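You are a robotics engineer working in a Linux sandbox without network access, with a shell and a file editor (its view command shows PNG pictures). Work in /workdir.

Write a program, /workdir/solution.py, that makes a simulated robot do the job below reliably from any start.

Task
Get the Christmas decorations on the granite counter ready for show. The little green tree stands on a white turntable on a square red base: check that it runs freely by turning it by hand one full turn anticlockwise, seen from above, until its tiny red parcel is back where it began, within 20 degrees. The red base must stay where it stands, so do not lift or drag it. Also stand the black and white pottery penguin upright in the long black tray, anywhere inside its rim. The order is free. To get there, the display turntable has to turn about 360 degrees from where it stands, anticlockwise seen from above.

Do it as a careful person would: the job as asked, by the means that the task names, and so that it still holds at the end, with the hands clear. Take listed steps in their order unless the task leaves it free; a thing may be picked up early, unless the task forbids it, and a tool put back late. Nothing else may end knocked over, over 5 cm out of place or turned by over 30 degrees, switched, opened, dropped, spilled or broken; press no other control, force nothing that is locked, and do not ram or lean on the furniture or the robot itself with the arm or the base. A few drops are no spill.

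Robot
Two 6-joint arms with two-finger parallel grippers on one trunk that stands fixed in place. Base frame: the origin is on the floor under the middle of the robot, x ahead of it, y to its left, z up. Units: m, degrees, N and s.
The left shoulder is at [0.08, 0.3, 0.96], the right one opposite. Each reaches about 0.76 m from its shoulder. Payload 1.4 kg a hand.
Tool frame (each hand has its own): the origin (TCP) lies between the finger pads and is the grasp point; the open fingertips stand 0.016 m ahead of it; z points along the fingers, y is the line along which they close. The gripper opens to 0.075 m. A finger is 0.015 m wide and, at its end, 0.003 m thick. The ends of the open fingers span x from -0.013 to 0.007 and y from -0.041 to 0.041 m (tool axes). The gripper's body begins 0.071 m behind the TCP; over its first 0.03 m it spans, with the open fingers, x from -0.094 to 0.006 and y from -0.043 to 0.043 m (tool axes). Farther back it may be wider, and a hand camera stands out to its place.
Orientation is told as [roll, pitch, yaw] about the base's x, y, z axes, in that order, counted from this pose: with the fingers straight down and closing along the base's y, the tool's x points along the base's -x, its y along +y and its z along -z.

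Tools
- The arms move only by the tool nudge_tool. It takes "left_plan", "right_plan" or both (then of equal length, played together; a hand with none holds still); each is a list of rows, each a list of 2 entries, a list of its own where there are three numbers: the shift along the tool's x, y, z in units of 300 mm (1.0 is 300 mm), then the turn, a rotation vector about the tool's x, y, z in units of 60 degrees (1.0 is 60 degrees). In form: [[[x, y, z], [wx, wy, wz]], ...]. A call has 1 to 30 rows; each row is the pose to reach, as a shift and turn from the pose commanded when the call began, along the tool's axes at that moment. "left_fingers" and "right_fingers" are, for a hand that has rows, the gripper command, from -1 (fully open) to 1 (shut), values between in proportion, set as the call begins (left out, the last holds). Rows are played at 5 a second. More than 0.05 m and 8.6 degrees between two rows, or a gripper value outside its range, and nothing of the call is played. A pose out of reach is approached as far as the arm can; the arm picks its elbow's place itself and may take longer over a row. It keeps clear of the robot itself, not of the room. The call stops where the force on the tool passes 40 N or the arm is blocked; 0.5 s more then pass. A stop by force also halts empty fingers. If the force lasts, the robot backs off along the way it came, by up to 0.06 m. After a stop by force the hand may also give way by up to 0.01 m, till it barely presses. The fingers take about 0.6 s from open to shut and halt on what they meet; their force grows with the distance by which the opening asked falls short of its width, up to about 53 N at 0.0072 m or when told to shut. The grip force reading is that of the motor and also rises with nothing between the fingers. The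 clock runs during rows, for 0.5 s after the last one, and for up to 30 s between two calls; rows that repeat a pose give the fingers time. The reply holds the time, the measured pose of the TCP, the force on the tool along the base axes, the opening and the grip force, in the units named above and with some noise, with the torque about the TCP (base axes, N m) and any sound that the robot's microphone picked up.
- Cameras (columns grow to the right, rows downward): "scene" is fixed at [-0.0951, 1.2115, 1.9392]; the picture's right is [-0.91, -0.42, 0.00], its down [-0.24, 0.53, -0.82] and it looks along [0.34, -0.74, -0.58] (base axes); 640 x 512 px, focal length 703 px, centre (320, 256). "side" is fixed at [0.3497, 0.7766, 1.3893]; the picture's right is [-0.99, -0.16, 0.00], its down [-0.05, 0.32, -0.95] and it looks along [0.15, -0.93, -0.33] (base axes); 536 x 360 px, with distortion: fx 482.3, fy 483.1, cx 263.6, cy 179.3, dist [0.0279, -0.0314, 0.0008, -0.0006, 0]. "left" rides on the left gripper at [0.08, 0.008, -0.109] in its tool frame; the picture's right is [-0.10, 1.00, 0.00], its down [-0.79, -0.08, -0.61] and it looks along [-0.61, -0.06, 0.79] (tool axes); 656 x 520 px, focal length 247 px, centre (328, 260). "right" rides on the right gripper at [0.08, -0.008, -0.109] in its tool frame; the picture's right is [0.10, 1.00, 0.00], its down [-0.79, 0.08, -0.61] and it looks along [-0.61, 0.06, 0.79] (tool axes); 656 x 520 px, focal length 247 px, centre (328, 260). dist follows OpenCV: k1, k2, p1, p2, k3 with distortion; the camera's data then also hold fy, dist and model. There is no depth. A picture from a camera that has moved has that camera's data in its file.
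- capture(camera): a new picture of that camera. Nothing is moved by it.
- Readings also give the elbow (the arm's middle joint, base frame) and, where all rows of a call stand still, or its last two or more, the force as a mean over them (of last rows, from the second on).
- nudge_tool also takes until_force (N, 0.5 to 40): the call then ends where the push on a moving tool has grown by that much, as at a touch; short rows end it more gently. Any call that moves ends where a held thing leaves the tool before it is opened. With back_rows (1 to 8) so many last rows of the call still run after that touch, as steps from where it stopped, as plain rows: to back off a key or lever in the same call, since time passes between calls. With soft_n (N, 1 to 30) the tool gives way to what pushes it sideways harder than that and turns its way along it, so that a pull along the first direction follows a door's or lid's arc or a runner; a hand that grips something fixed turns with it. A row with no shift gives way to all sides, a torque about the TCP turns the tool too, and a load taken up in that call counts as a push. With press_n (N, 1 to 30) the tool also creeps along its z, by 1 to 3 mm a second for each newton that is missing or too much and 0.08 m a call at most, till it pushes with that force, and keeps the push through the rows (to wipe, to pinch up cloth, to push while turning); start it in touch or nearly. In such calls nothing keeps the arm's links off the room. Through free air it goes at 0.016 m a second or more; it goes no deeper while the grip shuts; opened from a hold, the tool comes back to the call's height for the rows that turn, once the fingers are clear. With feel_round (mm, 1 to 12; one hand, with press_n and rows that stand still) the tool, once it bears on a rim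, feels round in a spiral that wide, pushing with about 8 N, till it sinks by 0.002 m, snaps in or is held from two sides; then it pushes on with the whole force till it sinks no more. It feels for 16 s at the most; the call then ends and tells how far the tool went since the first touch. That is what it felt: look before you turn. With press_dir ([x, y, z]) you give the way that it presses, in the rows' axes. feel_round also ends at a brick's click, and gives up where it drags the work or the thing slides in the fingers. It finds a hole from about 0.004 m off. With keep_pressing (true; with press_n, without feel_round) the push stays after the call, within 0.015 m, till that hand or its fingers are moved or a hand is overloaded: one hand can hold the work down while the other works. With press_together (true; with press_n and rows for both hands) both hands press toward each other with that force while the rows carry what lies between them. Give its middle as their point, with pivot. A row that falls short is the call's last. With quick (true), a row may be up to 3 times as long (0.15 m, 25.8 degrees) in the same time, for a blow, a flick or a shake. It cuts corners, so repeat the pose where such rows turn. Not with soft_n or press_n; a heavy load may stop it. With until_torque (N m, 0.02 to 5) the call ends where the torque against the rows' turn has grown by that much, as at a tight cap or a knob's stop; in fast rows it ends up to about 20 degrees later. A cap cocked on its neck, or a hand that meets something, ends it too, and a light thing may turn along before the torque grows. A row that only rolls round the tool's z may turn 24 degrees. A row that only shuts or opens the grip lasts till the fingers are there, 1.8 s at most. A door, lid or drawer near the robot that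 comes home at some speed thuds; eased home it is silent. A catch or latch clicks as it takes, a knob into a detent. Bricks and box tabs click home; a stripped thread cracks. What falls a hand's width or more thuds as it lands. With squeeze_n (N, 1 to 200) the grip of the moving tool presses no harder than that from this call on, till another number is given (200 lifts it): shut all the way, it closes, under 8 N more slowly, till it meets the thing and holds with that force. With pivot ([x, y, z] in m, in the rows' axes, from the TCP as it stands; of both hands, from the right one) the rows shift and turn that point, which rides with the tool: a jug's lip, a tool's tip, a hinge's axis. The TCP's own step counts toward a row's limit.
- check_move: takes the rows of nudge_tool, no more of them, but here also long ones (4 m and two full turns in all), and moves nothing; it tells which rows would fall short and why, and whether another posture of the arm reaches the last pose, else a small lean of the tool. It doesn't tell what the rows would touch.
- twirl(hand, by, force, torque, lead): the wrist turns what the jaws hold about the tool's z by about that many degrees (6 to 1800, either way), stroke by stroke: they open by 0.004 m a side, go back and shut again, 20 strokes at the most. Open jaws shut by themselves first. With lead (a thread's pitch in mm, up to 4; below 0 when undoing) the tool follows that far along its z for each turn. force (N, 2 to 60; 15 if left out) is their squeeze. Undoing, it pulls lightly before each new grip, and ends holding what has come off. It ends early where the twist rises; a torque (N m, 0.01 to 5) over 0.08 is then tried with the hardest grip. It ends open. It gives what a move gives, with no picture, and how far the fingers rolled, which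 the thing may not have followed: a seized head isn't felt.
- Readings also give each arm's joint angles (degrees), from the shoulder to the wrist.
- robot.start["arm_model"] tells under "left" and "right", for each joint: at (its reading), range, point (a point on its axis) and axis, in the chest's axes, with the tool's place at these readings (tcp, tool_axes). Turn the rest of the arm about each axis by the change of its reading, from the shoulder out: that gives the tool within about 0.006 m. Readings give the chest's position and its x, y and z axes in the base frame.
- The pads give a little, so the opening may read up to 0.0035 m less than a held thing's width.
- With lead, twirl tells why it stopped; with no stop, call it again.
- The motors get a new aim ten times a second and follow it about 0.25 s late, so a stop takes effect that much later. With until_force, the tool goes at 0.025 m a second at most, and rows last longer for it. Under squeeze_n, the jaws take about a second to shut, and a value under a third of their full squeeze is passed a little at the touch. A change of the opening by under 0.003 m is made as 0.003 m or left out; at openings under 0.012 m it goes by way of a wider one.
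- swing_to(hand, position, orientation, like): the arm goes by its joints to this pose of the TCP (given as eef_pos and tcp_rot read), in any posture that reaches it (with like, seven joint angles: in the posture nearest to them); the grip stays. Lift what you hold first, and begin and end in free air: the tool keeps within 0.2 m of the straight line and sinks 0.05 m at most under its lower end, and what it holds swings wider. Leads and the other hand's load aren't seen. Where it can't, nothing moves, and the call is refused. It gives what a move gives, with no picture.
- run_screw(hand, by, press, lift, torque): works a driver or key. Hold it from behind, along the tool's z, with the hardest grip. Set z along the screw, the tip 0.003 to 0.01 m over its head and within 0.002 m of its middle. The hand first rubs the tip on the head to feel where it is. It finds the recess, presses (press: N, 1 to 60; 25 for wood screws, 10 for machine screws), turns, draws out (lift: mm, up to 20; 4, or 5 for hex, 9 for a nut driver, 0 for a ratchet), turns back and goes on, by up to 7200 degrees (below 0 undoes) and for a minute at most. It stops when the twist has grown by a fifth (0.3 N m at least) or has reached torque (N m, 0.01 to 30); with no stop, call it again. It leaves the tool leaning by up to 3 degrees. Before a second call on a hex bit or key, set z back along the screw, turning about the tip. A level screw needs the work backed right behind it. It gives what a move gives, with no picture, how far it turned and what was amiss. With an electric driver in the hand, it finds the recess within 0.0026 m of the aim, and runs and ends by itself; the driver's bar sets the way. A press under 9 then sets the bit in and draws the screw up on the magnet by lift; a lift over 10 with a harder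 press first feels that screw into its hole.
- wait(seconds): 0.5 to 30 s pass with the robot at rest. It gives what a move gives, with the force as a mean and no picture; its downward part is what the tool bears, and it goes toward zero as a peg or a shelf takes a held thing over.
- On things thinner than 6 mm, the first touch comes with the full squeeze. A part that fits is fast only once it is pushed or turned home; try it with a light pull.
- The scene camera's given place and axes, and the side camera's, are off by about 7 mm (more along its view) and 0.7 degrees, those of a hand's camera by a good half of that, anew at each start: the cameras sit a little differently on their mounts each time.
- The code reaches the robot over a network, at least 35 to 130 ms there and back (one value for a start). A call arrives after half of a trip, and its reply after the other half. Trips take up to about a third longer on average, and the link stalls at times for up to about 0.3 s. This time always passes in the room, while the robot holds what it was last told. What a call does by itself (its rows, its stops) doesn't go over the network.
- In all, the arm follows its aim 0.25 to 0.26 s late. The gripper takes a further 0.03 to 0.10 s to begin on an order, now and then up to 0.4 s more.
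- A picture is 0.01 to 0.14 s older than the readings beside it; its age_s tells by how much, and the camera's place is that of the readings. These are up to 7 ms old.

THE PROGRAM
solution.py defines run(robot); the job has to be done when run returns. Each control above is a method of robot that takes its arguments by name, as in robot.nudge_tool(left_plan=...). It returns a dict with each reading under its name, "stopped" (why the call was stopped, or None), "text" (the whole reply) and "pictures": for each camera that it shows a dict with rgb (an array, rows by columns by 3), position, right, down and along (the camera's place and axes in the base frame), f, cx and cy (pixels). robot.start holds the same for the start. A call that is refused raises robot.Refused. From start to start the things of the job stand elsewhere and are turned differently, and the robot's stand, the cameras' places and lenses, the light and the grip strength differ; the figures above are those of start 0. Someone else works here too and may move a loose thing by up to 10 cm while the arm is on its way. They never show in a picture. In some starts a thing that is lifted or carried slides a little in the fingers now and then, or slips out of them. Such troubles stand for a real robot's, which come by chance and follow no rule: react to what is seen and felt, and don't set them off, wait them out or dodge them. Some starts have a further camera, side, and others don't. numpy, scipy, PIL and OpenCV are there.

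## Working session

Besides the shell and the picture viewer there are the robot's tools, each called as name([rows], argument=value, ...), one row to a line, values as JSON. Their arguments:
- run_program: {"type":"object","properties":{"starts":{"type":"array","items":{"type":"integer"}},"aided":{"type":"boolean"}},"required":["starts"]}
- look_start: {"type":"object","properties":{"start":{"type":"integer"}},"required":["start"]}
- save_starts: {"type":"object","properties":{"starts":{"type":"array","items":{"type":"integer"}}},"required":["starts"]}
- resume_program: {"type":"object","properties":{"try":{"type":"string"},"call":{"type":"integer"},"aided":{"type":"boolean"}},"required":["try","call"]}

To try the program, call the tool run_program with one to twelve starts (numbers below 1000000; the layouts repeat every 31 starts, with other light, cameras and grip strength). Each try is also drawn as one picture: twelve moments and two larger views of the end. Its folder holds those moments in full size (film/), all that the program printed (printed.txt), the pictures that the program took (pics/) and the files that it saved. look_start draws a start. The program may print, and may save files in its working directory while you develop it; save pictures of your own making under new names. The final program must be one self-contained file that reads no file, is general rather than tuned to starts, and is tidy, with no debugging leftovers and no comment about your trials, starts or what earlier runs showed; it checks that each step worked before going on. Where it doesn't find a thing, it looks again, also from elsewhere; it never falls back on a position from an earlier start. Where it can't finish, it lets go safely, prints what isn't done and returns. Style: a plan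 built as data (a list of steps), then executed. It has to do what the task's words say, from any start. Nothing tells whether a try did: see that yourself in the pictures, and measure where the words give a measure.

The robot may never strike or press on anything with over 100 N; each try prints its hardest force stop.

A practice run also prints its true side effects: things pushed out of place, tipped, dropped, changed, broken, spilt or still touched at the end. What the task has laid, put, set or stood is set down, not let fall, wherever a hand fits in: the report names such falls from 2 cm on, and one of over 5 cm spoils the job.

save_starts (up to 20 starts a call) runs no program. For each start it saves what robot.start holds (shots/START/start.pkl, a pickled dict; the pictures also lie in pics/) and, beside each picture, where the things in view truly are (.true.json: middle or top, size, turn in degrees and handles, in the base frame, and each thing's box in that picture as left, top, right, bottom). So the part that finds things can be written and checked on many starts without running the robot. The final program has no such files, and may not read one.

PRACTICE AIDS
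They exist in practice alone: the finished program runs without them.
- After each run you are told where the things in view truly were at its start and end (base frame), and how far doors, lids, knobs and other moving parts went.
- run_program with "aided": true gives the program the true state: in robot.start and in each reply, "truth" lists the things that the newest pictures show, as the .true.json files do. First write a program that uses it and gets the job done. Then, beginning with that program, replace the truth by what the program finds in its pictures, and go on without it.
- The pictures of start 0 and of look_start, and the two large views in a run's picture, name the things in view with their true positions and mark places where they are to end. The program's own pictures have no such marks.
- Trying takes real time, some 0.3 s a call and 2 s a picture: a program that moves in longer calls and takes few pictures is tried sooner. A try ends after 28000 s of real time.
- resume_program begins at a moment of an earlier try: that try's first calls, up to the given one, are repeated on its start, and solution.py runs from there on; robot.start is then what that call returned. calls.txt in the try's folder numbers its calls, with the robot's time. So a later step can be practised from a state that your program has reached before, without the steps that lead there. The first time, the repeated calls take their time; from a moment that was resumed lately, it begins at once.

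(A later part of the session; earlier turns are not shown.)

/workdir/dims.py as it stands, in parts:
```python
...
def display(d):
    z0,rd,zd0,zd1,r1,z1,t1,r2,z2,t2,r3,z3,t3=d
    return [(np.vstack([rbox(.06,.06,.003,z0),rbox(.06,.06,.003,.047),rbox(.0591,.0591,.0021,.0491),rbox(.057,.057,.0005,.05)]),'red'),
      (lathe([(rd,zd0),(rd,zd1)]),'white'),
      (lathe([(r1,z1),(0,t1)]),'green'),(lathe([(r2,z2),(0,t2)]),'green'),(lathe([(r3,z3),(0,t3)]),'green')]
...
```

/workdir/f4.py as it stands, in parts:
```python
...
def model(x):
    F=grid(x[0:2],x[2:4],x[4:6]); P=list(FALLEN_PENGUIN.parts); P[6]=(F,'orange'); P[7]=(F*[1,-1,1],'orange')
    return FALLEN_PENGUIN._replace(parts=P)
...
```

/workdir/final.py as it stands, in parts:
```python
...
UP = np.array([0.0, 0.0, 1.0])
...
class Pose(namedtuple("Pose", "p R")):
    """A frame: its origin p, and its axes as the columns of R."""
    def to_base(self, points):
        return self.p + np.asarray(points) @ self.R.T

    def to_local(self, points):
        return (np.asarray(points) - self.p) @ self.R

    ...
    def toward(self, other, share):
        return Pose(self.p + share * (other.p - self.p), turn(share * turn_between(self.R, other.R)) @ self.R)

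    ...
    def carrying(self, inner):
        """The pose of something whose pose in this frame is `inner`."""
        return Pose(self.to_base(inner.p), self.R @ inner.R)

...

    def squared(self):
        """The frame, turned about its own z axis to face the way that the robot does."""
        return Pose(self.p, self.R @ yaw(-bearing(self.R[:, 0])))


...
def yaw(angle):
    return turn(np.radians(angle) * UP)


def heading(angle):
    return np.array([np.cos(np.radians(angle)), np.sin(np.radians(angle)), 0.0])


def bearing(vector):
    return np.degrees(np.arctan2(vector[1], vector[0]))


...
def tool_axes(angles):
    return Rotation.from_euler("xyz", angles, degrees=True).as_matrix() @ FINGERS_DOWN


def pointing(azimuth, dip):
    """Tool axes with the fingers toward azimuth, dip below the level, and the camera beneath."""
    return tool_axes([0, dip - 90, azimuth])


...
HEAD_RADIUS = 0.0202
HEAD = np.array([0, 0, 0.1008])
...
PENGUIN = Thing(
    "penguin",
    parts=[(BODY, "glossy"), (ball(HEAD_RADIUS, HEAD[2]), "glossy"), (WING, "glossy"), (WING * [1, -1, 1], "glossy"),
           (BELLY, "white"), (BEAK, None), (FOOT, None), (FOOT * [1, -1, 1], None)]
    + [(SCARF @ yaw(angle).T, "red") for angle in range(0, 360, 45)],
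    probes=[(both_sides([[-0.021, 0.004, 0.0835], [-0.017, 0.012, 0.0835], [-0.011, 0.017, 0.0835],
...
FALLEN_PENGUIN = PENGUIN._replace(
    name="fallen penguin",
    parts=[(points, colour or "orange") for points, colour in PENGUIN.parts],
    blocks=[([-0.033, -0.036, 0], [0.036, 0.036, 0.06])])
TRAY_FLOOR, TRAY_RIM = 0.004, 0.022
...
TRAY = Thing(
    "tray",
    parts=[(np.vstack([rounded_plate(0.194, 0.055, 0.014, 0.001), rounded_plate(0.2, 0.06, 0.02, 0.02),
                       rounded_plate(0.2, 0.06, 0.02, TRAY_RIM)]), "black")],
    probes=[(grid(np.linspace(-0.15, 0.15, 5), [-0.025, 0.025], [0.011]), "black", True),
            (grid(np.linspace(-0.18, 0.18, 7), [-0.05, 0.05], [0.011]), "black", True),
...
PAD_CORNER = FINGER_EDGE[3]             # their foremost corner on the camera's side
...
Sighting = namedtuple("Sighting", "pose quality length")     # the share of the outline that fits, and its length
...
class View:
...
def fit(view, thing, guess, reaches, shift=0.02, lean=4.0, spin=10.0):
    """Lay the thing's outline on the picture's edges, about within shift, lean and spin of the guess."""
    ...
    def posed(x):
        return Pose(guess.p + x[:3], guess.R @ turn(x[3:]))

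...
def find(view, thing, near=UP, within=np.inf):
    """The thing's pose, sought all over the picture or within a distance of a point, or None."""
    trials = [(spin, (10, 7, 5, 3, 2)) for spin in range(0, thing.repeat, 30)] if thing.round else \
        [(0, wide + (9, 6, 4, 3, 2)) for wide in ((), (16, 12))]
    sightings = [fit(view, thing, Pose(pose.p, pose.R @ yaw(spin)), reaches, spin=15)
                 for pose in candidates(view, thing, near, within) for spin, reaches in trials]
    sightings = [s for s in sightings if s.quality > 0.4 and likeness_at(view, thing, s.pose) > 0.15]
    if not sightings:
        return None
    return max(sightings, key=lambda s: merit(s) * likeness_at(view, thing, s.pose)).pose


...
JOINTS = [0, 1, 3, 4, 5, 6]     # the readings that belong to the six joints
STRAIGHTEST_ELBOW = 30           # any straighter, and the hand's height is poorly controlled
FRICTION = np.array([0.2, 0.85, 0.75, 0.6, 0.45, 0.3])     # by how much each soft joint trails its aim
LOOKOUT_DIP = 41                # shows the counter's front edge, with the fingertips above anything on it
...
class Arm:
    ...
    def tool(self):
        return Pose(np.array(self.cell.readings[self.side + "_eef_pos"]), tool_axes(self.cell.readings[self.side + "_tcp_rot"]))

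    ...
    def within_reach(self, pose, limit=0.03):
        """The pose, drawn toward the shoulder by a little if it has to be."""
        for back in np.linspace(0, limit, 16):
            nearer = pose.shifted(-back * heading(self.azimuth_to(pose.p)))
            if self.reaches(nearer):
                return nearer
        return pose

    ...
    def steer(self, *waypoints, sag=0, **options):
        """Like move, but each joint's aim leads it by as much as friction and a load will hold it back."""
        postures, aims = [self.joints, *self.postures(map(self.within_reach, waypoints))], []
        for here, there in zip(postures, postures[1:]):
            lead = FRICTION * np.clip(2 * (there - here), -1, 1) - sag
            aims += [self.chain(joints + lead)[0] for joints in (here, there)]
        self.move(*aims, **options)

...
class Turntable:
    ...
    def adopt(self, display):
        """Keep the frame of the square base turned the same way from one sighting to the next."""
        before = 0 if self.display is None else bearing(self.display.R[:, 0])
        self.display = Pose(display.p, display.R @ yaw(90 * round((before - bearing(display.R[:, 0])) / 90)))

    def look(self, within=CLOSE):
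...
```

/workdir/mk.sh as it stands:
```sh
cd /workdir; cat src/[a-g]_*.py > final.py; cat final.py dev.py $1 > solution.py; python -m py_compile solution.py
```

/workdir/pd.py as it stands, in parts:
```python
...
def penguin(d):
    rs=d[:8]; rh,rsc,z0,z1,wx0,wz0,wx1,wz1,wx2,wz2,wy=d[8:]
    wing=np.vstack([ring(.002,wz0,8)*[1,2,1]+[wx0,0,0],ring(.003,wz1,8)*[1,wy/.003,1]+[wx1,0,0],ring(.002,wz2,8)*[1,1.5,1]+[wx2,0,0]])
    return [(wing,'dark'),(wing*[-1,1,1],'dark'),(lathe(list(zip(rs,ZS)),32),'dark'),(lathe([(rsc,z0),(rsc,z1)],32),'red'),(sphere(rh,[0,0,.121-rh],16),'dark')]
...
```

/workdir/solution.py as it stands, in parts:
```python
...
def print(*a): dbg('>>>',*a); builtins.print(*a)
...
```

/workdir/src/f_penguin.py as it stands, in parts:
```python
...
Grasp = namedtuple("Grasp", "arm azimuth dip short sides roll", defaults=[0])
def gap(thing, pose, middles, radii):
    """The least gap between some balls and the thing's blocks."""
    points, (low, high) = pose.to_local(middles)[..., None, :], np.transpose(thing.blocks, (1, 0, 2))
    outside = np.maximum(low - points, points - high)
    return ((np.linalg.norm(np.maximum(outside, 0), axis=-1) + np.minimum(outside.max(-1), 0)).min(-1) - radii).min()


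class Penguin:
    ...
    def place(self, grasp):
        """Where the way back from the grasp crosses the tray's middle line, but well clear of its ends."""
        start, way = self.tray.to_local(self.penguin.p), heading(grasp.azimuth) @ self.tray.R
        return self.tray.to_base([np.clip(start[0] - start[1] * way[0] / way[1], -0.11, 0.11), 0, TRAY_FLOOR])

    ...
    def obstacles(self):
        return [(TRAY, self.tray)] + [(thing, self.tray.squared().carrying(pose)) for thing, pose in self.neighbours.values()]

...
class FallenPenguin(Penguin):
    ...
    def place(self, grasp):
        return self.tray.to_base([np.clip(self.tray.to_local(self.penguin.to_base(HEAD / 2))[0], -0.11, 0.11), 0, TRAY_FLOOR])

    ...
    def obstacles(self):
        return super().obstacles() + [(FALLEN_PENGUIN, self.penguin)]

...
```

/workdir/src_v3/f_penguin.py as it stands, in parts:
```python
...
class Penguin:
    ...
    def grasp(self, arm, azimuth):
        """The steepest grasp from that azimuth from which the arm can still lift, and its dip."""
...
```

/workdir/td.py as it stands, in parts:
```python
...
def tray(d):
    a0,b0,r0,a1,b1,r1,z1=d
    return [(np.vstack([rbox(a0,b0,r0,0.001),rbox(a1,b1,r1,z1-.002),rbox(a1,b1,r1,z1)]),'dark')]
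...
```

```bash
cd /workdir; cp -r src src_v14; sh mk.sh; awk 'length>124 {print FILENAME":"FNR":"length": "$0}' src/*.py; python -m pyflakes final.py 2>&1 | head
```

```text
src/b_things.py:40:127: BODY = lathe([(0.0225, 0), (0.0278, 0.008), (0.0295, 0.02), (0.0303, 0.04), (0.0278, 0.055), (0.0254, 0.068), (0.0189, 0.083)])
src/c_vision.py:63:132:         values = [map_coordinates(image, [line[..., 1], line[..., 0]], order=1, mode="nearest") for image in self.contrasts[colour]]
src/c_vision.py:158:132:     return Sighting(posed(change), quality, len(points) * np.linalg.norm(view.camera.to_local(posed(change).to_base(thing.anchor))))
src/c_vision.py:214:130:     best = max((fit(view, thing, expected.shifted(shift), (14, 9, 6, 4, 3, 2, 2), lean=2, spin=4) for shift in shifts), key=merit)
src/c_vision.py:279:131:     guesses = [tray.carrying(Pose(scarf - R @ PENGUIN.anchor, R @ yaw(spin))) for scarf, R in frames for spin in range(0, 360, 40)]
src/c_vision.py:280:127:     rough = sorted((fit(view, FALLEN_PENGUIN, guess, (10, 6, 4), shift=0.01, lean=8, spin=15) for guess in guesses), key=merit)
src/d_arm.py:22:127:         self.rest_tool = Pose(np.array(model["tcp"]) + chest, Rotation.from_matrix(np.array(model["tool_axes"]).T).as_matrix())
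src/d_arm.py:28:128:         return Pose(np.array(self.cell.readings[self.side + "_eef_pos"]), tool_axes(self.cell.readings[self.side + "_tcp_rot"]))
src/d_arm.py:81:130:         """Go through the waypoints in straight lines, by at most `pace` a row and gently enough not to set the links swinging."""
src/d_arm.py:130:128:         if pose is None or np.linalg.norm(pose.to_base(thing.anchor[2] * UP) - expected.to_base(thing.anchor[2] * UP)) > within:
src/e_turn.py:27:132:         self.arm.steer(*[self.display.toward(display_at_end, share).carrying(Pose(np.zeros(3), yaw(share * angle))).carrying(around)
src/e_turn.py:106:127:         print(f"The turntable has turned by {self.turned:.0f} degrees; its base is {1000 * shift:.0f} mm from where it stood.")
src/f_penguin.py:65:126:         return [(TRAY, self.tray)] + [(thing, self.tray.squared().carrying(pose)) for thing, pose in self.neighbours.values()]
src/f_penguin.py:75:128:         return [(thing, gap(thing, pose, hand, balls[:, 3]), gap(thing, pose, load, 0.032)) for thing, pose in self.obstacles()]
src/f_penguin.py:86:134:                 deepest = list(takewhile(self.in_reach, (Grasp(arm, azimuth, dip, short, sides, roll) for short in self.SHORTS)))[-1:]
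src/f_penguin.py:104:129:         beak = self.BEAK_COST * max(abs(aside) - HEAD_RADIUS, 0) + 400 * max(abs(aside) + 0.003 - grasp.sides[int(aside > 0)], 0)
src/f_penguin.py:107:135:         return room + narrow + stretch + slant + roll + beak * (ahead + grasp.short < PAD_CORNER[2]) + sum(alike) + 6 * len(alike) ** 3
src/f_penguin.py:131:125:         return self.arm.within_reach(Pose(middle - 0.16 * heading(azimuth) + 0.22 * UP, pointing(azimuth, LOOKOUT_DIP)), 0.1)
src/f_penguin.py:173:126:         self.goal = tray.to_base(self.tray.to_local(self.place(self.grasp))) + (self.penguin.p - first_seen.p) * [0.7, 0.7, 1]
src/f_penguin.py:322:126:         return self.tray.to_base([np.clip(self.tray.to_local(self.penguin.to_base(HEAD / 2))[0], -0.11, 0.11), 0, TRAY_FLOOR])
src/f_penguin.py:361:127:         hanging = max((fit(view, PENGUIN, arm.tool.carrying(Pose(head - swing @ HEAD, swing)), (14, 9, 6, 4, 3, 2, 2), lean=10)
python3.13: No module named pyflakes
```

```bash
cd /workdir; python - <<'E'
def sub(f,*pairs):
    s=open('src/'+f).read()
    for old,new in pairs:
        assert s.count(old)==1,(f,old); s=s.replace(old,new)
    open('src/'+f,'w').write(s)
sub('b_things.py',('''(0.0303, 0.04), (0.0278, 0.055), (0.0254, 0.068), (0.0189, 0.083)])''','''(0.0303, 0.04),
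              (0.0278, 0.055), (0.0254, 0.068), (0.0189, 0.083)])'''))
sub('c_vision.py',
('''order=1, mode="nearest") for image in self.contrasts[colour]]''','''order=1, mode="nearest")
                  for image in self.contrasts[colour]]'''),
('''    return Sighting(posed(change), quality, len(points) * np.linalg.norm(view.camera.to_local(posed(change).to_base(thing.anchor))))
''','''    pose = posed(change)
    return Sighting(pose, quality, len(points) * np.linalg.norm(pose.to_base(thing.anchor) - view.camera.p))
'''),
('''lean=2, spin=4) for shift in shifts), key=merit)''','''lean=2, spin=4)
                for shift in shifts), key=merit)'''),
('''R @ yaw(spin))) for scarf, R in frames for spin in range(0, 360, 40)]''','''R @ yaw(spin)))
               for scarf, R in frames for spin in range(0, 360, 40)]'''),
('''    rough = sorted((fit(view, FALLEN_PENGUIN, guess, (10, 6, 4), shift=0.01, lean=8, spin=15) for guess in guesses), key=merit)
    fine = [fit(view, FALLEN_PENGUIN, sighting.pose, (9, 6, 4, 3, 2, 2), lean=8, spin=15) for sighting in rough[-12:]]
''','''    rough = [fit(view, FALLEN_PENGUIN, guess, (10, 6, 4), shift=0.01, lean=8, spin=15) for guess in guesses]
    fine = [fit(view, FALLEN_PENGUIN, sighting.pose, (9, 6, 4, 3, 2, 2), lean=8, spin=15)
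            for sighting in sorted(rough, key=merit)[-12:]]
'''))
sub('d_arm.py',
('''STRAIGHTEST_ELBOW = 30           #''','''STRAIGHTEST_ELBOW = 30          #'''),
('''np.array(model["tcp"]) + chest, Rotation''','''np.array(model["tcp"]) + chest,
                              Rotation'''),
('''        return Pose(np.array(self.cell.readings[self.side + "_eef_pos"]), tool_axes(self.cell.readings[self.side + "_tcp_rot"]))

    @property
    def opening(self):
        return self.cell.readings[self.side + "_width"]

    @property
    def joints(self):
        return np.array(self.cell.readings[self.side + "_joint angles"])[JOINTS]
''','''        return Pose(np.array(self.reading("eef_pos")), tool_axes(self.reading("tcp_rot")))

    @property
    def opening(self):
        return self.reading("width")

    @property
    def joints(self):
        return np.array(self.reading("joint angles"))[JOINTS]

    def reading(self, name):
        return self.cell.readings[f"{self.side}_{name}"]
'''),
('''"""Go through the waypoints in straight lines, by at most `pace` a row and gently enough not to set the links swinging."""''',
 '''"""Go straight through the waypoints, by at most `pace` a row and gently enough not to set the links swinging."""'''),
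('''        if pose is None or np.linalg.norm(pose.to_base(thing.anchor[2] * UP) - expected.to_base(thing.anchor[2] * UP)) > within:
''','''        middle = thing.anchor[2] * UP
        if pose is None or np.linalg.norm(pose.to_base(middle) - expected.to_base(middle)) > within:
'''))
sub('e_turn.py',
('''        self.arm.steer(*[self.display.toward(display_at_end, share).carrying(Pose(np.zeros(3), yaw(share * angle))).carrying(around)
                         for share in np.linspace(0, 1, int(abs(angle) / 5) + 2)[1:]])
''','''        shares = np.linspace(0, 1, int(abs(angle) / 5) + 2)[1:]
        discs = [self.display.toward(display_at_end, share).spun(share * angle) for share in shares]
        self.arm.steer(*[disc.carrying(around) for disc in discs])
'''),
('''        self.display = Pose(display.p, display.R @ yaw(90 * round((before - bearing(display.R[:, 0])) / 90)))
''','''        self.display = display.spun(90 * round((before - bearing(display.R[:, 0])) / 90))
'''),
('''print(f"The turntable has turned by {self.turned:.0f} degrees; its base is {1000 * shift:.0f} mm from where it stood.")''',
 '''print(f"The turntable has turned by {self.turned:.0f} degrees, and its base has shifted by {1000 * shift:.0f} mm.")'''))
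sub('a_geometry.py',
('''    def squared(self):
        """The frame, turned about its own z axis to face the way that the robot does."""
        return Pose(self.p, self.R @ yaw(-bearing(self.R[:, 0])))
''','''    def spun(self, angle):
        """The frame, turned about its own z axis."""
        return Pose(self.p, self.R @ yaw(angle))

    def squared(self):
        """The frame, spun to face the way that the robot does."""
        return self.spun(-bearing(self.R[:, 0]))
'''))
sub('c_vision.py',('''fit(view, thing, Pose(pose.p, pose.R @ yaw(spin)), reaches, spin=15)''','''fit(view, thing, pose.spun(spin), reaches, spin=15)'''))
sub('f_penguin.py',
('''        return [(TRAY, self.tray)] + [(thing, self.tray.squared().carrying(pose)) for thing, pose in self.neighbours.values()]
''','''        counter = self.tray.squared()
        return [(TRAY, self.tray)] + [(thing, counter.carrying(pose)) for thing, pose in self.neighbours.values()]
'''),
('''gap(thing, pose, load, 0.032)) for thing, pose in self.obstacles()]''','''gap(thing, pose, load, 0.032))
                for thing, pose in self.obstacles()]'''),
('''                deepest = list(takewhile(self.in_reach, (Grasp(arm, azimuth, dip, short, sides, roll) for short in self.SHORTS)))[-1:]
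''','''                ever_deeper = (Grasp(arm, azimuth, dip, short, sides, roll) for short in self.SHORTS)
                deepest = list(takewhile(self.in_reach, ever_deeper))[-1:]
'''),
('''        beak = self.BEAK_COST * max(abs(aside) - HEAD_RADIUS, 0) + 400 * max(abs(aside) + 0.003 - grasp.sides[int(aside > 0)], 0)
''','''        pinched, brushed = np.maximum(abs(aside) - np.array([HEAD_RADIUS, grasp.sides[int(aside > 0)] - 0.003]), 0)
        beak = (self.BEAK_COST * pinched + 400 * brushed) * (ahead + grasp.short < PAD_CORNER[2])
'''),
('''roll + beak * (ahead + grasp.short < PAD_CORNER[2]) + sum(alike)''','''roll + beak + sum(alike)'''),
('''        return self.arm.within_reach(Pose(middle - 0.16 * heading(azimuth) + 0.22 * UP, pointing(azimuth, LOOKOUT_DIP)), 0.1)
''','''        lookout = Pose(middle - 0.16 * heading(azimuth) + 0.22 * UP, pointing(azimuth, LOOKOUT_DIP))
        return self.arm.within_reach(lookout, limit=0.1)
'''),
('''        self.goal = tray.to_base(self.tray.to_local(self.place(self.grasp))) + (self.penguin.p - first_seen.p) * [0.7, 0.7, 1]
''','''        drift = self.penguin.p - first_seen.p
        self.goal = tray.to_base(self.tray.to_local(self.place(self.grasp))) + drift * [0.7, 0.7, 1]
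'''),
('''        return self.tray.to_base([np.clip(self.tray.to_local(self.penguin.to_base(HEAD / 2))[0], -0.11, 0.11), 0, TRAY_FLOOR])
''','''        middle = self.tray.to_local(self.penguin.to_base(HEAD / 2))
        return self.tray.to_base([np.clip(middle[0], -0.11, 0.11), 0, TRAY_FLOOR])
'''),
('''        hanging = max((fit(view, PENGUIN, arm.tool.carrying(Pose(head - swing @ HEAD, swing)), (14, 9, 6, 4, 3, 2, 2), lean=10)
                       for swing in swings), key=merit)
''','''        guesses = [arm.tool.carrying(Pose(head - swing @ HEAD, swing)) for swing in swings]
        hanging = max((fit(view, PENGUIN, guess, (14, 9, 6, 4, 3, 2, 2), lean=10) for guess in guesses), key=merit)
'''))
E
sh mk.sh; awk 'length>124 {print FILENAME":"FNR":"length": "$0}' src/*.py; cp final.py solution.py; wc solution.py; grep -n "open(\|pickle\|truth\|dbg" solution.py
```

```text
 1276  7353 64639 solution.py
```

run_program(starts=[265,266,267,268,269,270,271,272,273,274,275,276])

```text
start 265: the program ran to its end; ended at 277 s after 104 calls; force stops 0; side effects: none; picture: runs/096_start265/film.png
truly, at the start (base frame, m): display turntable middle [0.55, 0.177, 1.014], turned to 0.0 degrees (shut 0.0, open 360.0); pottery penguin middle [0.648, -0.118, 0.994], turned -120.0 degrees; black tray top [0.55, -0.137, 0.938], turned -90.0 degrees; left stocking holder middle [0.245, -0.54, 0.893], turned -90.0 degrees; stocking loop middle [0.21, -0.541, 0.844], turned -91.0 degrees; turning tree display middle [0.55, 0.178, 0.959], turned -90.0 degrees; long black tray middle [0.55, -0.137, 0.945], turned -90.0 degrees; tall cookie tin middle [0.6, 0.423, 1.048], turned -90.0 degrees; left christmas stocking middle [0.212, -0.538, 0.558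], its own corners [[0.249, -0.442, 0.457], [0.196, -0.58, 0.342], [0.167, -0.652, 0.735], [0.212, -0.538, 0.821]], 20% lying open; cookie tin lid middle [0.6, 0.423, 1.155], turned -90.0 degrees; near cupboard left door middle [0.493, 0.398, 0.509], turned to 0.0 degrees (shut 0.0, open 88.0)
truly, at the end (base frame, m): display turntable middle [0.552, 0.178, 1.014], turned to 362.2 degrees (shut 0.0, open 360.0); pottery penguin middle [0.546, -0.129, 0.998], turned -120.0 degrees; black tray top [0.55, -0.137, 0.938], turned -90.0 degrees; turning display switch middle [0.546, 0.241, 0.958], slid to 0.0 (shut 0.0, open 0.01); long black tray middle [0.55, -0.137, 0.945], turned -90.0 degrees; turning tree display middle [0.551, 0.178, 0.959], turned -90.0 degrees; tall cookie tin middle [0.6, 0.423, 1.048], turned -90.0 degrees; left stocking holder middle [0.245, -0.54, 0.893], turned -90.0 degrees; cookie tin lid middle [0.6, 0.423, 1.155], turned -90.0 degrees; stocking loop middle [0.21, -0.541, 0.844], turned -91.0 degrees
truly, parts that move: display turntable turns from 0 (shut) to 360 (open) degrees: 0 at the start, -0.6 to 362.2 on the way, 362.2 at the end; near cupboard left door turns from 0 (shut) to 88 (open) degrees: 0 at the start, 0 to 0 on the way, 0 at the end; turning display switch slides from 0 (shut) to 10 (open) mm: 0 at the start, 0 to 0 on the way, 0 at the end
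The turntable has turned by 362 degrees, and its base has shifted by 2 mm.
Lift: the right arm fell short (stopped in row 9 (right hand): the held thing left the tool; the commanded pose is now the measured one).
Check landing: the penguin is not well inside the rim.
The penguin stands in the tray, 4 mm from its middle line.

start 266: the program ran to its end; ended at 208 s after 84 calls; force stops 0; side effects: none; picture: runs/096_start266/film.png
truly, at the start (base frame, m): display turntable middle [0.55, 0.276, 1.014], turned to 0.0 degrees (shut 0.0, open 360.0); pottery penguin middle [0.68, -0.033, 0.994], turned 149.0 degrees; black tray top [0.55, -0.038, 0.938], turned -90.0 degrees; left stocking holder middle [0.245, -0.54, 0.893], turned -90.0 degrees; turning display switch middle [0.545, 0.34, 0.958], slid to 0.0 (shut 0.0, open 0.01); turning tree display middle [0.55, 0.277, 0.959], turned -90.0 degrees; stocking loop middle [0.21, -0.541, 0.844], turned -91.0 degrees; long black tray middle [0.55, -0.038, 0.945], turned -90.0 degrees; left christmas stocking middle [0.212, -0.538, 0.558], its own corners [[0.249, -0.442, 0.457], [0.196, -0.58, 0.342], [0.167, -0.652, 0.735], [0.212, -0.538, 0.821]], 20% lying open; tall cookie tin middle [0.6, 0.522, 1.048], turned -90.0 degrees; near cupboard left door middle [0.493, 0.398, 0.509], turned to 0.0 degrees (shut 0.0, open 88.0)
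truly, at the end (base frame, m): display turntable middle [0.551, 0.276, 1.014], turned to 362.1 degrees (shut 0.0, open 360.0); pottery penguin middle [0.56, -0.031, 0.998], turned 142.0 degrees; black tray top [0.55, -0.038, 0.938], turned -90.0 degrees; turning tree display middle [0.551, 0.277, 0.959], turned -90.0 degrees; turning display switch middle [0.545, 0.34, 0.958], slid to 0.0 (shut 0.0, open 0.01); long black tray middle [0.55, -0.038, 0.945], turned -90.0 degrees; left stocking holder middle [0.245, -0.54, 0.893], turned -90.0 degrees; stocking loop middle [0.21, -0.541, 0.844], turned -91.0 degrees; tall cookie tin middle [0.6, 0.522, 1.048], turned -90.0 degrees; cookie tin lid middle [0.6, 0.522, 1.155], turned -90.0 degrees
truly, parts that move: display turntable turns from 0 (shut) to 360 (open) degrees: 0 at the start, -0.1 to 362.1 on the way, 362.1 at the end; turning display switch slides from 0 (shut) to 10 (open) mm: 0 at the start, 0 to 0 on the way, 0 at the end; near cupboard left door turns from 0 (shut) to 88 (open) degrees: 0 at the start, 0 to 0 on the way, 0 at the end
The turntable has turned by 362 degrees, and its base has shifted by 2 mm.
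The penguin stands in the tray, 3 mm from its middle line.

start 267: the program ran to its end; ended at 193 s after 76 calls; force stops 0; side effects: none; picture: runs/096_start267/film.png
truly, at the start (base frame, m): display turntable middle [0.55, 0.214, 1.014], turned to 0.0 degrees (shut 0.0, open 360.0); pottery penguin middle [0.677, -0.034, 0.994], turned -122.0 degrees; black tray top [0.55, -0.1, 0.938], turned -90.0 degrees; turning display switch middle [0.545, 0.278, 0.958], slid to 0.0 (shut 0.0, open 0.01); turning tree display middle [0.55, 0.215, 0.959], turned -90.0 degrees; left stocking holder middle [0.245, -0.59, 0.893], turned -90.0 degrees; long black tray middle [0.55, -0.1, 0.945], turned -90.0 degrees; tall cookie tin middle [0.6, 0.46, 1.048], turned -90.0 degrees; near cupboard left door middle [0.493, 0.348, 0.509], turned to 0.0 degrees (shut 0.0, open 88.0); left christmas stocking middle [0.212, -0.588, 0.558], its own corners [[0.249, -0.492, 0.457], [0.196, -0.63, 0.342], [0.167, -0.702, 0.735], [0.212, -0.588, 0.821]], 20% lying open; cookie tin lid middle [0.6, 0.46, 1.155], turned -90.0 degrees; near cupboard right door middle [0.493, -0.17, 0.509], turned to 0.0 degrees (shut 0.0, open 88.0)
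truly, at the end (base frame, m): display turntable middle [0.551, 0.216, 1.014], turned to 363.4 degrees (shut 0.0, open 360.0); pottery penguin middle [0.556, -0.032, 0.998], turned -122.0 degrees; black tray top [0.55, -0.1, 0.938], turned -90.0 degrees; turning display switch middle [0.546, 0.279, 0.958], slid to 0.0 (shut 0.0, open 0.01); turning tree display middle [0.551, 0.216, 0.959], turned -90.0 degrees; long black tray middle [0.55, -0.1, 0.945], turned -90.0 degrees; tall cookie tin middle [0.6, 0.46, 1.048], turned -90.0 degrees; cookie tin lid middle [0.6, 0.46, 1.155], turned -90.0 degrees; left stocking holder middle [0.245, -0.59, 0.893], turned -90.0 degrees
truly, parts that move: display turntable turns from 0 (shut) to 360 (open) degrees: 0 at the start, 0 to 363.4 on the way, 363.4 at the end; turning display switch slides from 0 (shut) to 10 (open) mm: 0 at the start, 0 to 0 on the way, 0 at the end; near cupboard left door turns from 0 (shut) to 88 (open) degrees: 0 at the start, 0 to 0 on the way, 0 at the end; near cupboard right door turns from 0 (shut) to 88 (open) degrees: 0 at the start, 0 to 0 on the way, 0 at the end
The turntable has turned by 363 degrees, and its base has shifted by 2 mm.
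The penguin stands in the tray, 6 mm from its middle line.

start 268: the program ran to its end; ended at 260 s after 90 calls; force stops 0; side effects: none; picture: runs/096_start268/film.png
truly, at the start (base frame, m): display turntable middle [0.55, 0.104, 1.014], turned to 0.0 degrees (shut 0.0, open 360.0); pottery penguin middle [0.689, -0.13, 0.994], turned 46.0 degrees; black tray top [0.55, -0.21, 0.938], turned -90.0 degrees; long black tray middle [0.55, -0.21, 0.945], turned -90.0 degrees; turning display switch middle [0.545, 0.168, 0.958], slid to 0.0 (shut 0.0, open 0.01); turning tree display middle [0.55, 0.105, 0.959], turned -90.0 degrees; tall cookie tin middle [0.6, 0.35, 1.048], turned -90.0 degrees; left stocking holder middle [0.245, -0.69, 0.893], turned -90.0 degrees; cookie tin lid middle [0.6, 0.35, 1.155], turned -90.0 degrees; near cupboard right door middle [0.493, -0.27, 0.509], turned to 0.0 degrees (shut 0.0, open 88.0); near cupboard left door middle [0.493, 0.248, 0.509], turned to 0.0 degrees (shut 0.0, open 88.0)
truly, at the end (base frame, m): display turntable middle [0.552, 0.105, 1.014], turned to 361.1 degrees (shut 0.0, open 360.0); pottery penguin middle [0.557, -0.106, 0.998], turned 34.0 degrees; black tray top [0.55, -0.21, 0.938], turned -90.0 degrees; long black tray middle [0.55, -0.21, 0.945], turned -90.0 degrees; turning display switch middle [0.546, 0.169, 0.958], slid to 0.0 (shut 0.0, open 0.01); turning tree display middle [0.552, 0.106, 0.959], turned -90.0 degrees; tall cookie tin middle [0.6, 0.35, 1.048], turned -90.0 degrees; cookie tin lid middle [0.6, 0.35, 1.155], turned -90.0 degrees
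truly, parts that move: display turntable turns from 0 (shut) to 360 (open) degrees: 0 at the start, 0 to 361.1 on the way, 361.1 at the end; turning display switch slides from 0 (shut) to 10 (open) mm: 0 at the start, 0 to 0 on the way, 0 at the end; near cupboard right door turns from 0 (shut) to 88 (open) degrees: 0 at the start, 0 to 0 on the way, 0 at the end; near cupboard left door turns from 0 (shut) to 88 (open) degrees: 0 at the start, 0 to 0 on the way, 0 at the end
The turntable has turned by 360 degrees, and its base has shifted by 1 mm.
Approach: the penguin is no longer where it stood.
The penguin stands in the tray, 3 mm from its middle line.

start 269: the program ran to its end; ended at 280 s after 91 calls; force stops 0; side effects: none; picture: runs/096_start269/film.png
truly, at the start (base frame, m): display turntable middle [0.6, 0.153, 1.014], turned to 0.0 degrees (shut 0.0, open 360.0); pottery penguin middle [0.729, -0.127, 0.994], turned 21.0 degrees; black tray top [0.6, -0.161, 0.938], turned -90.0 degrees; turning display switch middle [0.595, 0.217, 0.958], slid to 0.0 (shut 0.0, open 0.01); long black tray middle [0.6, -0.161, 0.945], turned -90.0 degrees; turning tree display middle [0.6, 0.154, 0.959], turned -90.0 degrees; tall cookie tin middle [0.65, 0.399, 1.048], turned -90.0 degrees; cookie tin lid middle [0.65, 0.399, 1.155], turned -90.0 degrees; near cupboard left door middle [0.543, 0.298, 0.509], turned to 0.0 degrees (shut 0.0, open 88.0); near cupboard right door middle [0.543, -0.22, 0.509], turned to 0.0 degrees (shut 0.0, open 88.0)
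truly, at the end (base frame, m): display turntable middle [0.601, 0.153, 1.014], turned to 360.5 degrees (shut 0.0, open 360.0); pottery penguin middle [0.608, -0.173, 0.998], turned 12.0 degrees; black tray top [0.6, -0.161, 0.938], turned -90.0 degrees; turning display switch middle [0.596, 0.217, 0.958], slid to 0.0 (shut 0.0, open 0.01); long black tray middle [0.6, -0.161, 0.945], turned -90.0 degrees; turning tree display middle [0.6, 0.154, 0.959], turned -90.0 degrees; tall cookie tin middle [0.65, 0.399, 1.048], turned -90.0 degrees; cookie tin lid middle [0.65, 0.399, 1.155], turned -90.0 degrees
truly, parts that move: display turntable turns from 0 (shut) to 360 (open) degrees: 0 at the start, -0.2 to 360.5 on the way, 360.5 at the end; turning display switch slides from 0 (shut) to 10 (open) mm: 0 at the start, 0 to 0 on the way, 0 at the end; near cupboard left door turns from 0 (shut) to 88 (open) degrees: 0 at the start, 0 to 0 on the way, 0 at the end; near cupboard right door turns from 0 (shut) to 88 (open) degrees: 0 at the start, 0 to 0 on the way, 0 at the end
The turntable has turned by 360 degrees, and its base has shifted by 2 mm.
Approach: the penguin is no longer where it stood.
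The penguin stands in the tray, 6 mm from its middle line.

start 270: the program ran to its end; ended at 276 s after 94 calls; force stops 0; side effects: none; picture: runs/096_start270/film.png
truly, at the start (base frame, m): display turntable middle [0.55, 0.257, 1.014], turned to 0.0 degrees (shut 0.0, open 360.0); pottery penguin middle [0.668, -0.05, 0.994], turned -100.0 degrees; black tray top [0.55, -0.057, 0.938], turned -90.0 degrees; turning display switch middle [0.545, 0.321, 0.958], slid to 0.0 (shut 0.0, open 0.01); turning tree display middle [0.55, 0.258, 0.959], turned -90.0 degrees; long black tray middle [0.55, -0.057, 0.945], turned -90.0 degrees; tall cookie tin middle [0.6, 0.503, 1.048], turned -90.0 degrees; left christmas stocking middle [0.212, -0.538, 0.558], its own corners [[0.249, -0.442, 0.457], [0.196, -0.58, 0.342], [0.167, -0.652, 0.735], [0.212, -0.538, 0.821]], 20% lying open; near cupboard left door middle [0.493, 0.398, 0.509], turned to 0.0 degrees (shut 0.0, open 88.0)
truly, at the end (base frame, m): display turntable middle [0.55, 0.257, 1.014], turned to 362.0 degrees (shut 0.0, open 360.0); pottery penguin middle [0.55, 0.018, 0.998], turned -99.0 degrees; black tray top [0.55, -0.057, 0.938], turned -90.0 degrees; turning display switch middle [0.545, 0.32, 0.958], slid to 0.0 (shut 0.0, open 0.01); turning tree display middle [0.55, 0.257, 0.959], turned -90.0 degrees; long black tray middle [0.55, -0.057, 0.945], turned -90.0 degrees; tall cookie tin middle [0.6, 0.503, 1.048], turned -90.0 degrees; cookie tin lid middle [0.6, 0.503, 1.155], turned -90.0 degrees
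truly, parts that move: display turntable turns from 0 (shut) to 360 (open) degrees: 0 at the start, 0 to 362 on the way, 362 at the end; turning display switch slides from 0 (shut) to 10 (open) mm: 0 at the start, 0 to 0 on the way, 0 at the end; near cupboard left door turns from 0 (shut) to 88 (open) degrees: 0 at the start, 0 to 0 on the way, 0 at the end
The turntable has turned by 362 degrees, and its base has shifted by 2 mm.
Reach head: the penguin is no longer where it stood.
The penguin stands in the tray, 1 mm from its middle line.

start 271: the program ran to its end; ended at 284 s after 100 calls; force stops 0; side effects: none; picture: runs/096_start271/film.png
truly, at the start (base frame, m): display turntable middle [0.55, 0.122, 1.014], turned to 0.0 degrees (shut 0.0, open 360.0); pottery penguin middle [0.688, -0.072, 0.994], turned 92.0 degrees; black tray top [0.55, -0.192, 0.938], turned -90.0 degrees; long black tray middle [0.55, -0.192, 0.945], turned -90.0 degrees; turning display switch middle [0.545, 0.186, 0.958], slid to 0.0 (shut 0.0, open 0.01); turning tree display middle [0.55, 0.123, 0.959], turned -90.0 degrees; tall cookie tin middle [0.6, 0.368, 1.048], turned -90.0 degrees; cookie tin lid middle [0.6, 0.368, 1.155], turned -90.0 degrees; near cupboard right door middle [0.493, -0.27, 0.509], turned to 0.0 degrees (shut 0.0, open 88.0); near cupboard left door middle [0.493, 0.248, 0.509], turned to 0.0 degrees (shut 0.0, open 88.0)
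truly, at the end (base frame, m): display turntable middle [0.55, 0.122, 1.014], turned to 360.3 degrees (shut 0.0, open 360.0); pottery penguin middle [0.553, -0.117, 0.998], turned 93.0 degrees; black tray top [0.55, -0.192, 0.938], turned -90.0 degrees; long black tray middle [0.55, -0.192, 0.945], turned -90.0 degrees; turning display switch middle [0.544, 0.185, 0.958], slid to 0.0 (shut 0.0, open 0.01); turning tree display middle [0.55, 0.122, 0.959], turned -90.0 degrees; tall cookie tin middle [0.6, 0.368, 1.048], turned -90.0 degrees; cookie tin lid middle [0.6, 0.368, 1.155], turned -90.0 degrees
truly, parts that move: display turntable turns from 0 (shut) to 360 (open) degrees: 0 at the start, 0 to 360.3 on the way, 360.3 at the end; turning display switch slides from 0 (shut) to 10 (open) mm: 0 at the start, 0 to 0 on the way, 0 at the end; near cupboard right door turns from 0 (shut) to 88 (open) degrees: 0 at the start, 0 to 0 on the way, 0 at the end; near cupboard left door turns from 0 (shut) to 88 (open) degrees: 0 at the start, 0 to 0 on the way, 0 at the end
The turntable has turned by 360 degrees, and its base has shifted by 2 mm.
Lift: the right arm fell short (stopped in row 10 (right hand): the held thing left the tool; the commanded pose is now the measured one).
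Check landing: the penguin is not well inside the rim.
The penguin stands in the tray, 5 mm from its middle line.

start 272: the program ran to its end; ended at 210 s after 85 calls; force stops 0; side effects: none; picture: runs/096_start272/film.png
truly, at the start (base frame, m): display turntable middle [0.58, 0.179, 1.014], turned to -0.0 degrees (shut 0.0, open 360.0); pottery penguin middle [0.708, -0.114, 0.994], turned -166.0 degrees; black tray top [0.58, -0.135, 0.938], turned -90.0 degrees; turning display switch middle [0.575, 0.243, 0.958], slid to -0.0 (shut 0.0, open 0.01); long black tray middle [0.58, -0.135, 0.945], turned -90.0 degrees; turning tree display middle [0.58, 0.18, 0.959], turned -90.0 degrees; left stocking holder middle [0.295, -0.49, 0.893], turned -90.0 degrees; stocking loop middle [0.26, -0.491, 0.844], turned -91.0 degrees; tall cookie tin middle [0.63, 0.425, 1.048], turned -90.0 degrees; cookie tin lid middle [0.63, 0.425, 1.155], turned -90.0 degrees; left christmas stocking middle [0.262, -0.488, 0.558], its own corners [[0.299, -0.392, 0.457], [0.246, -0.53, 0.342], [0.217, -0.602, 0.735], [0.262, -0.488, 0.821]], 20% lying open; near cupboard left door middle [0.543, 0.448, 0.509], turned to 0.0 degrees (shut 0.0, open 88.0); near cupboard right door middle [0.543, -0.07, 0.509], turned to 0.0 degrees (shut 0.0, open 88.0)
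truly, at the end (base frame, m): display turntable middle [0.58, 0.179, 1.014], turned to 360.4 degrees (shut 0.0, open 360.0); pottery penguin middle [0.579, -0.154, 0.998], turned -169.0 degrees; black tray top [0.58, -0.135, 0.938], turned -90.0 degrees; turning display switch middle [0.574, 0.243, 0.958], slid to 0.0 (shut 0.0, open 0.01); turning tree display middle [0.58, 0.18, 0.959], turned -90.0 degrees; long black tray middle [0.58, -0.135, 0.945], turned -90.0 degrees; left stocking holder middle [0.295, -0.49, 0.893], turned -90.0 degrees; stocking loop middle [0.26, -0.491, 0.844], turned -91.0 degrees; tall cookie tin middle [0.63, 0.425, 1.048], turned -90.0 degrees; cookie tin lid middle [0.63, 0.425, 1.155], turned -90.0 degrees
truly, parts that move: display turntable turns from 0 (shut) to 360 (open) degrees: -0 at the start, -0 to 360.4 on the way, 360.4 at the end; turning display switch slides from 0 (shut) to 10 (open) mm: -0 at the start, -0 to -0 on the way, 0 at the end; near cupboard left door turns from 0 (shut) to 88 (open) degrees: 0 at the start, 0 to 0 on the way, 0 at the end; near cupboard right door turns from 0 (shut) to 88 (open) degrees: 0 at the start, 0 to 0 on the way, 0 at the end
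The turntable has turned by 360 degrees, and its base has shifted by 2 mm.
The penguin stands in the tray, 4 mm from its middle line.

start 273: the program ran to its end; ended at 215 s after 80 calls; force stops 0; side effects: none; picture: runs/096_start273/film.png
truly, at the start (base frame, m): display turntable middle [0.6, 0.156, 1.014], turned to 0.0 degrees (shut 0.0, open 360.0); pottery penguin middle [0.739, -0.152, 0.994], turned 169.0 degrees; black tray top [0.6, -0.158, 0.938], turned -90.0 degrees; turning display switch middle [0.595, 0.22, 0.958], slid to 0.0 (shut 0.0, open 0.01); long black tray middle [0.6, -0.158, 0.945], turned -90.0 degrees; turning tree display middle [0.6, 0.157, 0.959], turned -90.0 degrees; tall cookie tin middle [0.65, 0.402, 1.048], turned -90.0 degrees; left stocking holder middle [0.295, -0.64, 0.893], turned -90.0 degrees; stocking loop middle [0.26, -0.641, 0.844], turned -91.0 degrees; cookie tin lid middle [0.65, 0.402, 1.155], turned -90.0 degrees; near cupboard left door middle [0.543, 0.298, 0.509], turned to 0.0 degrees (shut 0.0, open 88.0); near cupboard right door middle [0.543, -0.22, 0.509], turned to 0.0 degrees (shut 0.0, open 88.0)
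truly, at the end (base frame, m): display turntable middle [0.601, 0.157, 1.014], turned to 363.7 degrees (shut 0.0, open 360.0); pottery penguin middle [0.604, -0.166, 0.998], turned 168.0 degrees; black tray top [0.6, -0.158, 0.938], turned -90.0 degrees; turning display switch middle [0.595, 0.221, 0.958], slid to 0.0 (shut 0.0, open 0.01); long black tray middle [0.6, -0.158, 0.945], turned -90.0 degrees; turning tree display middle [0.6, 0.158, 0.959], turned -90.0 degrees; tall cookie tin middle [0.65, 0.402, 1.048], turned -90.0 degrees; cookie tin lid middle [0.65, 0.402, 1.155], turned -90.0 degrees; left stocking holder middle [0.295, -0.64, 0.893], turned -90.0 degrees
truly, parts that move: display turntable turns from 0 (shut) to 360 (open) degrees: 0 at the start, 0 to 363.7 on the way, 363.7 at the end; turning display switch slides from 0 (shut) to 10 (open) mm: 0 at the start, 0 to 0 on the way, 0 at the end; near cupboard left door turns from 0 (shut) to 88 (open) degrees: 0 at the start, 0 to 0 on the way, 0 at the end; near cupboard right door turns from 0 (shut) to 88 (open) degrees: 0 at the start, 0 to 0 on the way, 0 at the end
The turntable has turned by 364 degrees, and its base has shifted by 1 mm.
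The penguin stands in the tray, 3 mm from its middle line.

start 274: the program ran to its end; ended at 241 s after 87 calls; force stops 0; side effects: none; picture: runs/096_start274/film.png
truly, at the start (base frame, m): display turntable middle [0.6, 0.331, 1.014], turned to 0.0 degrees (shut 0.0, open 360.0); pottery penguin middle [0.738, -0.011, 0.994], turned -157.0 degrees; black tray top [0.59, 0.008, 0.938], turned -89.0 degrees; turning tree display middle [0.6, 0.332, 0.959], turned -90.0 degrees; turning display switch middle [0.595, 0.395, 0.958], slid to 0.0 (shut 0.0, open 0.01); left stocking holder middle [0.295, -0.49, 0.893], turned -90.0 degrees; stocking loop middle [0.26, -0.491, 0.844], turned -91.0 degrees; long black tray middle [0.59, 0.008, 0.945], turned -89.0 degrees; tall cookie tin middle [0.65, 0.577, 1.048], turned -90.0 degrees; left christmas stocking middle [0.262, -0.488, 0.558], its own corners [[0.299, -0.392, 0.457], [0.246, -0.53, 0.342], [0.217, -0.602, 0.735], [0.262, -0.488, 0.821]], 20% lying open; near cupboard left door middle [0.543, 0.448, 0.509], turned to 0.0 degrees (shut 0.0, open 88.0); near cupboard right door middle [0.543, -0.07, 0.509], turned to 0.0 degrees (shut 0.0, open 88.0)
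truly, at the end (base frame, m): display turntable middle [0.601, 0.331, 1.014], turned to 359.5 degrees (shut 0.0, open 360.0); pottery penguin middle [0.594, 0.052, 0.998], turned -156.0 degrees; black tray top [0.59, 0.008, 0.938], turned -89.0 degrees; left stocking holder middle [0.295, -0.49, 0.893], turned -90.0 degrees; turning tree display middle [0.6, 0.332, 0.959], turned -90.0 degrees; turning display switch middle [0.595, 0.395, 0.958], slid to 0.0 (shut 0.0, open 0.01); stocking loop middle [0.26, -0.491, 0.844], turned -91.0 degrees; long black tray middle [0.59, 0.008, 0.945], turned -89.0 degrees
truly, parts that move: display turntable turns from 0 (shut) to 360 (open) degrees: 0 at the start, 0 to 359.5 on the way, 359.5 at the end; turning display switch slides from 0 (shut) to 10 (open) mm: 0 at the start, 0 to 0 on the way, 0 at the end; near cupboard left door turns from 0 (shut) to 88 (open) degrees: 0 at the start, 0 to 0 on the way, 0 at the end; near cupboard right door turns from 0 (shut) to 88 (open) degrees: 0 at the start, 0 to 0 on the way, 0 at the end
The turntable has turned by 359 degrees, and its base has shifted by 2 mm.
The penguin stands in the tray, 8 mm from its middle line.

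start 275: the program ran to its end; ended at 217 s after 91 calls; force stops 0; side effects: none; picture: runs/096_start275/film.png
truly, at the start (base frame, m): display turntable middle [0.55, 0.27, 1.014], turned to 0.0 degrees (shut 0.0, open 360.0); pottery penguin middle [0.655, 0.019, 0.994], turned 91.0 degrees; black tray top [0.55, -0.044, 0.938], turned -90.0 degrees; left stocking holder middle [0.245, -0.49, 0.893], turned -90.0 degrees; turning tree display middle [0.55, 0.271, 0.959], turned -90.0 degrees; long black tray middle [0.55, -0.044, 0.945], turned -90.0 degrees; tall cookie tin middle [0.6, 0.516, 1.048], turned -90.0 degrees; left christmas stocking middle [0.212, -0.488, 0.558], its own corners [[0.249, -0.392, 0.457], [0.196, -0.53, 0.342], [0.167, -0.602, 0.735], [0.212, -0.488, 0.821]], 20% lying open; near cupboard left door middle [0.493, 0.448, 0.509], turned to 0.0 degrees (shut 0.0, open 88.0)
truly, at the end (base frame, m): display turntable middle [0.551, 0.27, 1.014], turned to 363.1 degrees (shut 0.0, open 360.0); pottery penguin middle [0.557, 0.064, 0.998], turned 90.0 degrees; black tray top [0.55, -0.044, 0.938], turned -90.0 degrees; turning tree display middle [0.55, 0.271, 0.959], turned -90.0 degrees; left stocking holder middle [0.245, -0.49, 0.893], turned -90.0 degrees; long black tray middle [0.55, -0.044, 0.945], turned -90.0 degrees; tall cookie tin middle [0.6, 0.516, 1.048], turned -90.0 degrees; cookie tin lid middle [0.6, 0.516, 1.155], turned -90.0 degrees
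truly, parts that move: display turntable turns from 0 (shut) to 360 (open) degrees: 0 at the start, 0 to 363.1 on the way, 363.1 at the end; near cupboard left door turns from 0 (shut) to 88 (open) degrees: 0 at the start, 0 to 0 on the way, 0 at the end
The turntable has turned by 363 degrees, and its base has shifted by 3 mm.
The penguin stands in the tray, 2 mm from its middle line.

start 276: the program ran to its end; ended at 239 s after 92 calls; force stops 0; side effects: none; picture: runs/096_start276/film.png
truly, at the start (base frame, m): display turntable middle [0.55, 0.288, 1.014], turned to 0.0 degrees (shut 0.0, open 360.0); pottery penguin middle [0.676, 0.068, 0.994], turned 120.0 degrees; black tray top [0.55, -0.026, 0.938], turned -90.0 degrees; left stocking holder middle [0.245, -0.49, 0.893], turned -90.0 degrees; turning tree display middle [0.55, 0.289, 0.959], turned -90.0 degrees; turning display switch middle [0.545, 0.352, 0.958], slid to 0.0 (shut 0.0, open 0.01); stocking loop middle [0.21, -0.491, 0.844], turned -91.0 degrees; long black tray middle [0.55, -0.026, 0.945], turned -90.0 degrees; left christmas stocking middle [0.212, -0.488, 0.558], its own corners [[0.249, -0.392, 0.457], [0.196, -0.53, 0.342], [0.167, -0.602, 0.735], [0.212, -0.488, 0.821]], 20% lying open; tall cookie tin middle [0.6, 0.534, 1.048], turned -90.0 degrees; near cupboard left door middle [0.493, 0.448, 0.509], turned to 0.0 degrees (shut 0.0, open 88.0); near cupboard right door middle [0.493, -0.07, 0.509], turned to 0.0 degrees (shut 0.0, open 88.0)
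truly, at the end (base frame, m): display turntable middle [0.551, 0.289, 1.014], turned to 361.3 degrees (shut 0.0, open 360.0); pottery penguin middle [0.548, 0.086, 0.998], turned 121.0 degrees; black tray top [0.55, -0.026, 0.938], turned -90.0 degrees; turning tree display middle [0.55, 0.289, 0.959], turned -90.0 degrees; turning display switch middle [0.545, 0.352, 0.958], slid to 0.0 (shut 0.0, open 0.01); left stocking holder middle [0.245, -0.49, 0.893], turned -90.0 degrees; long black tray middle [0.55, -0.026, 0.945], turned -90.0 degrees; stocking loop middle [0.21, -0.491, 0.844], turned -91.0 degrees; tall cookie tin middle [0.6, 0.534, 1.048], turned -90.0 degrees; cookie tin lid middle [0.6, 0.534, 1.155], turned -90.0 degrees
truly, parts that move: display turntable turns from 0 (shut) to 360 (open) degrees: 0 at the start, -0.1 to 361.3 on the way, 361.3 at the end; turning display switch slides from 0 (shut) to 10 (open) mm: 0 at the start, 0 to 0 on the way, 0 at the end; near cupboard left door turns from 0 (shut) to 88 (open) degrees: 0 at the start, 0 to 0 on the way, 0 at the end; near cupboard right door turns from 0 (shut) to 88 (open) degrees: 0 at the start, 0 to 0 on the way, 0 at the end
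The turntable has turned by 361 degrees, and its base has shifted by 2 mm.
The penguin stands in the tray, 6 mm from its middle line.
```

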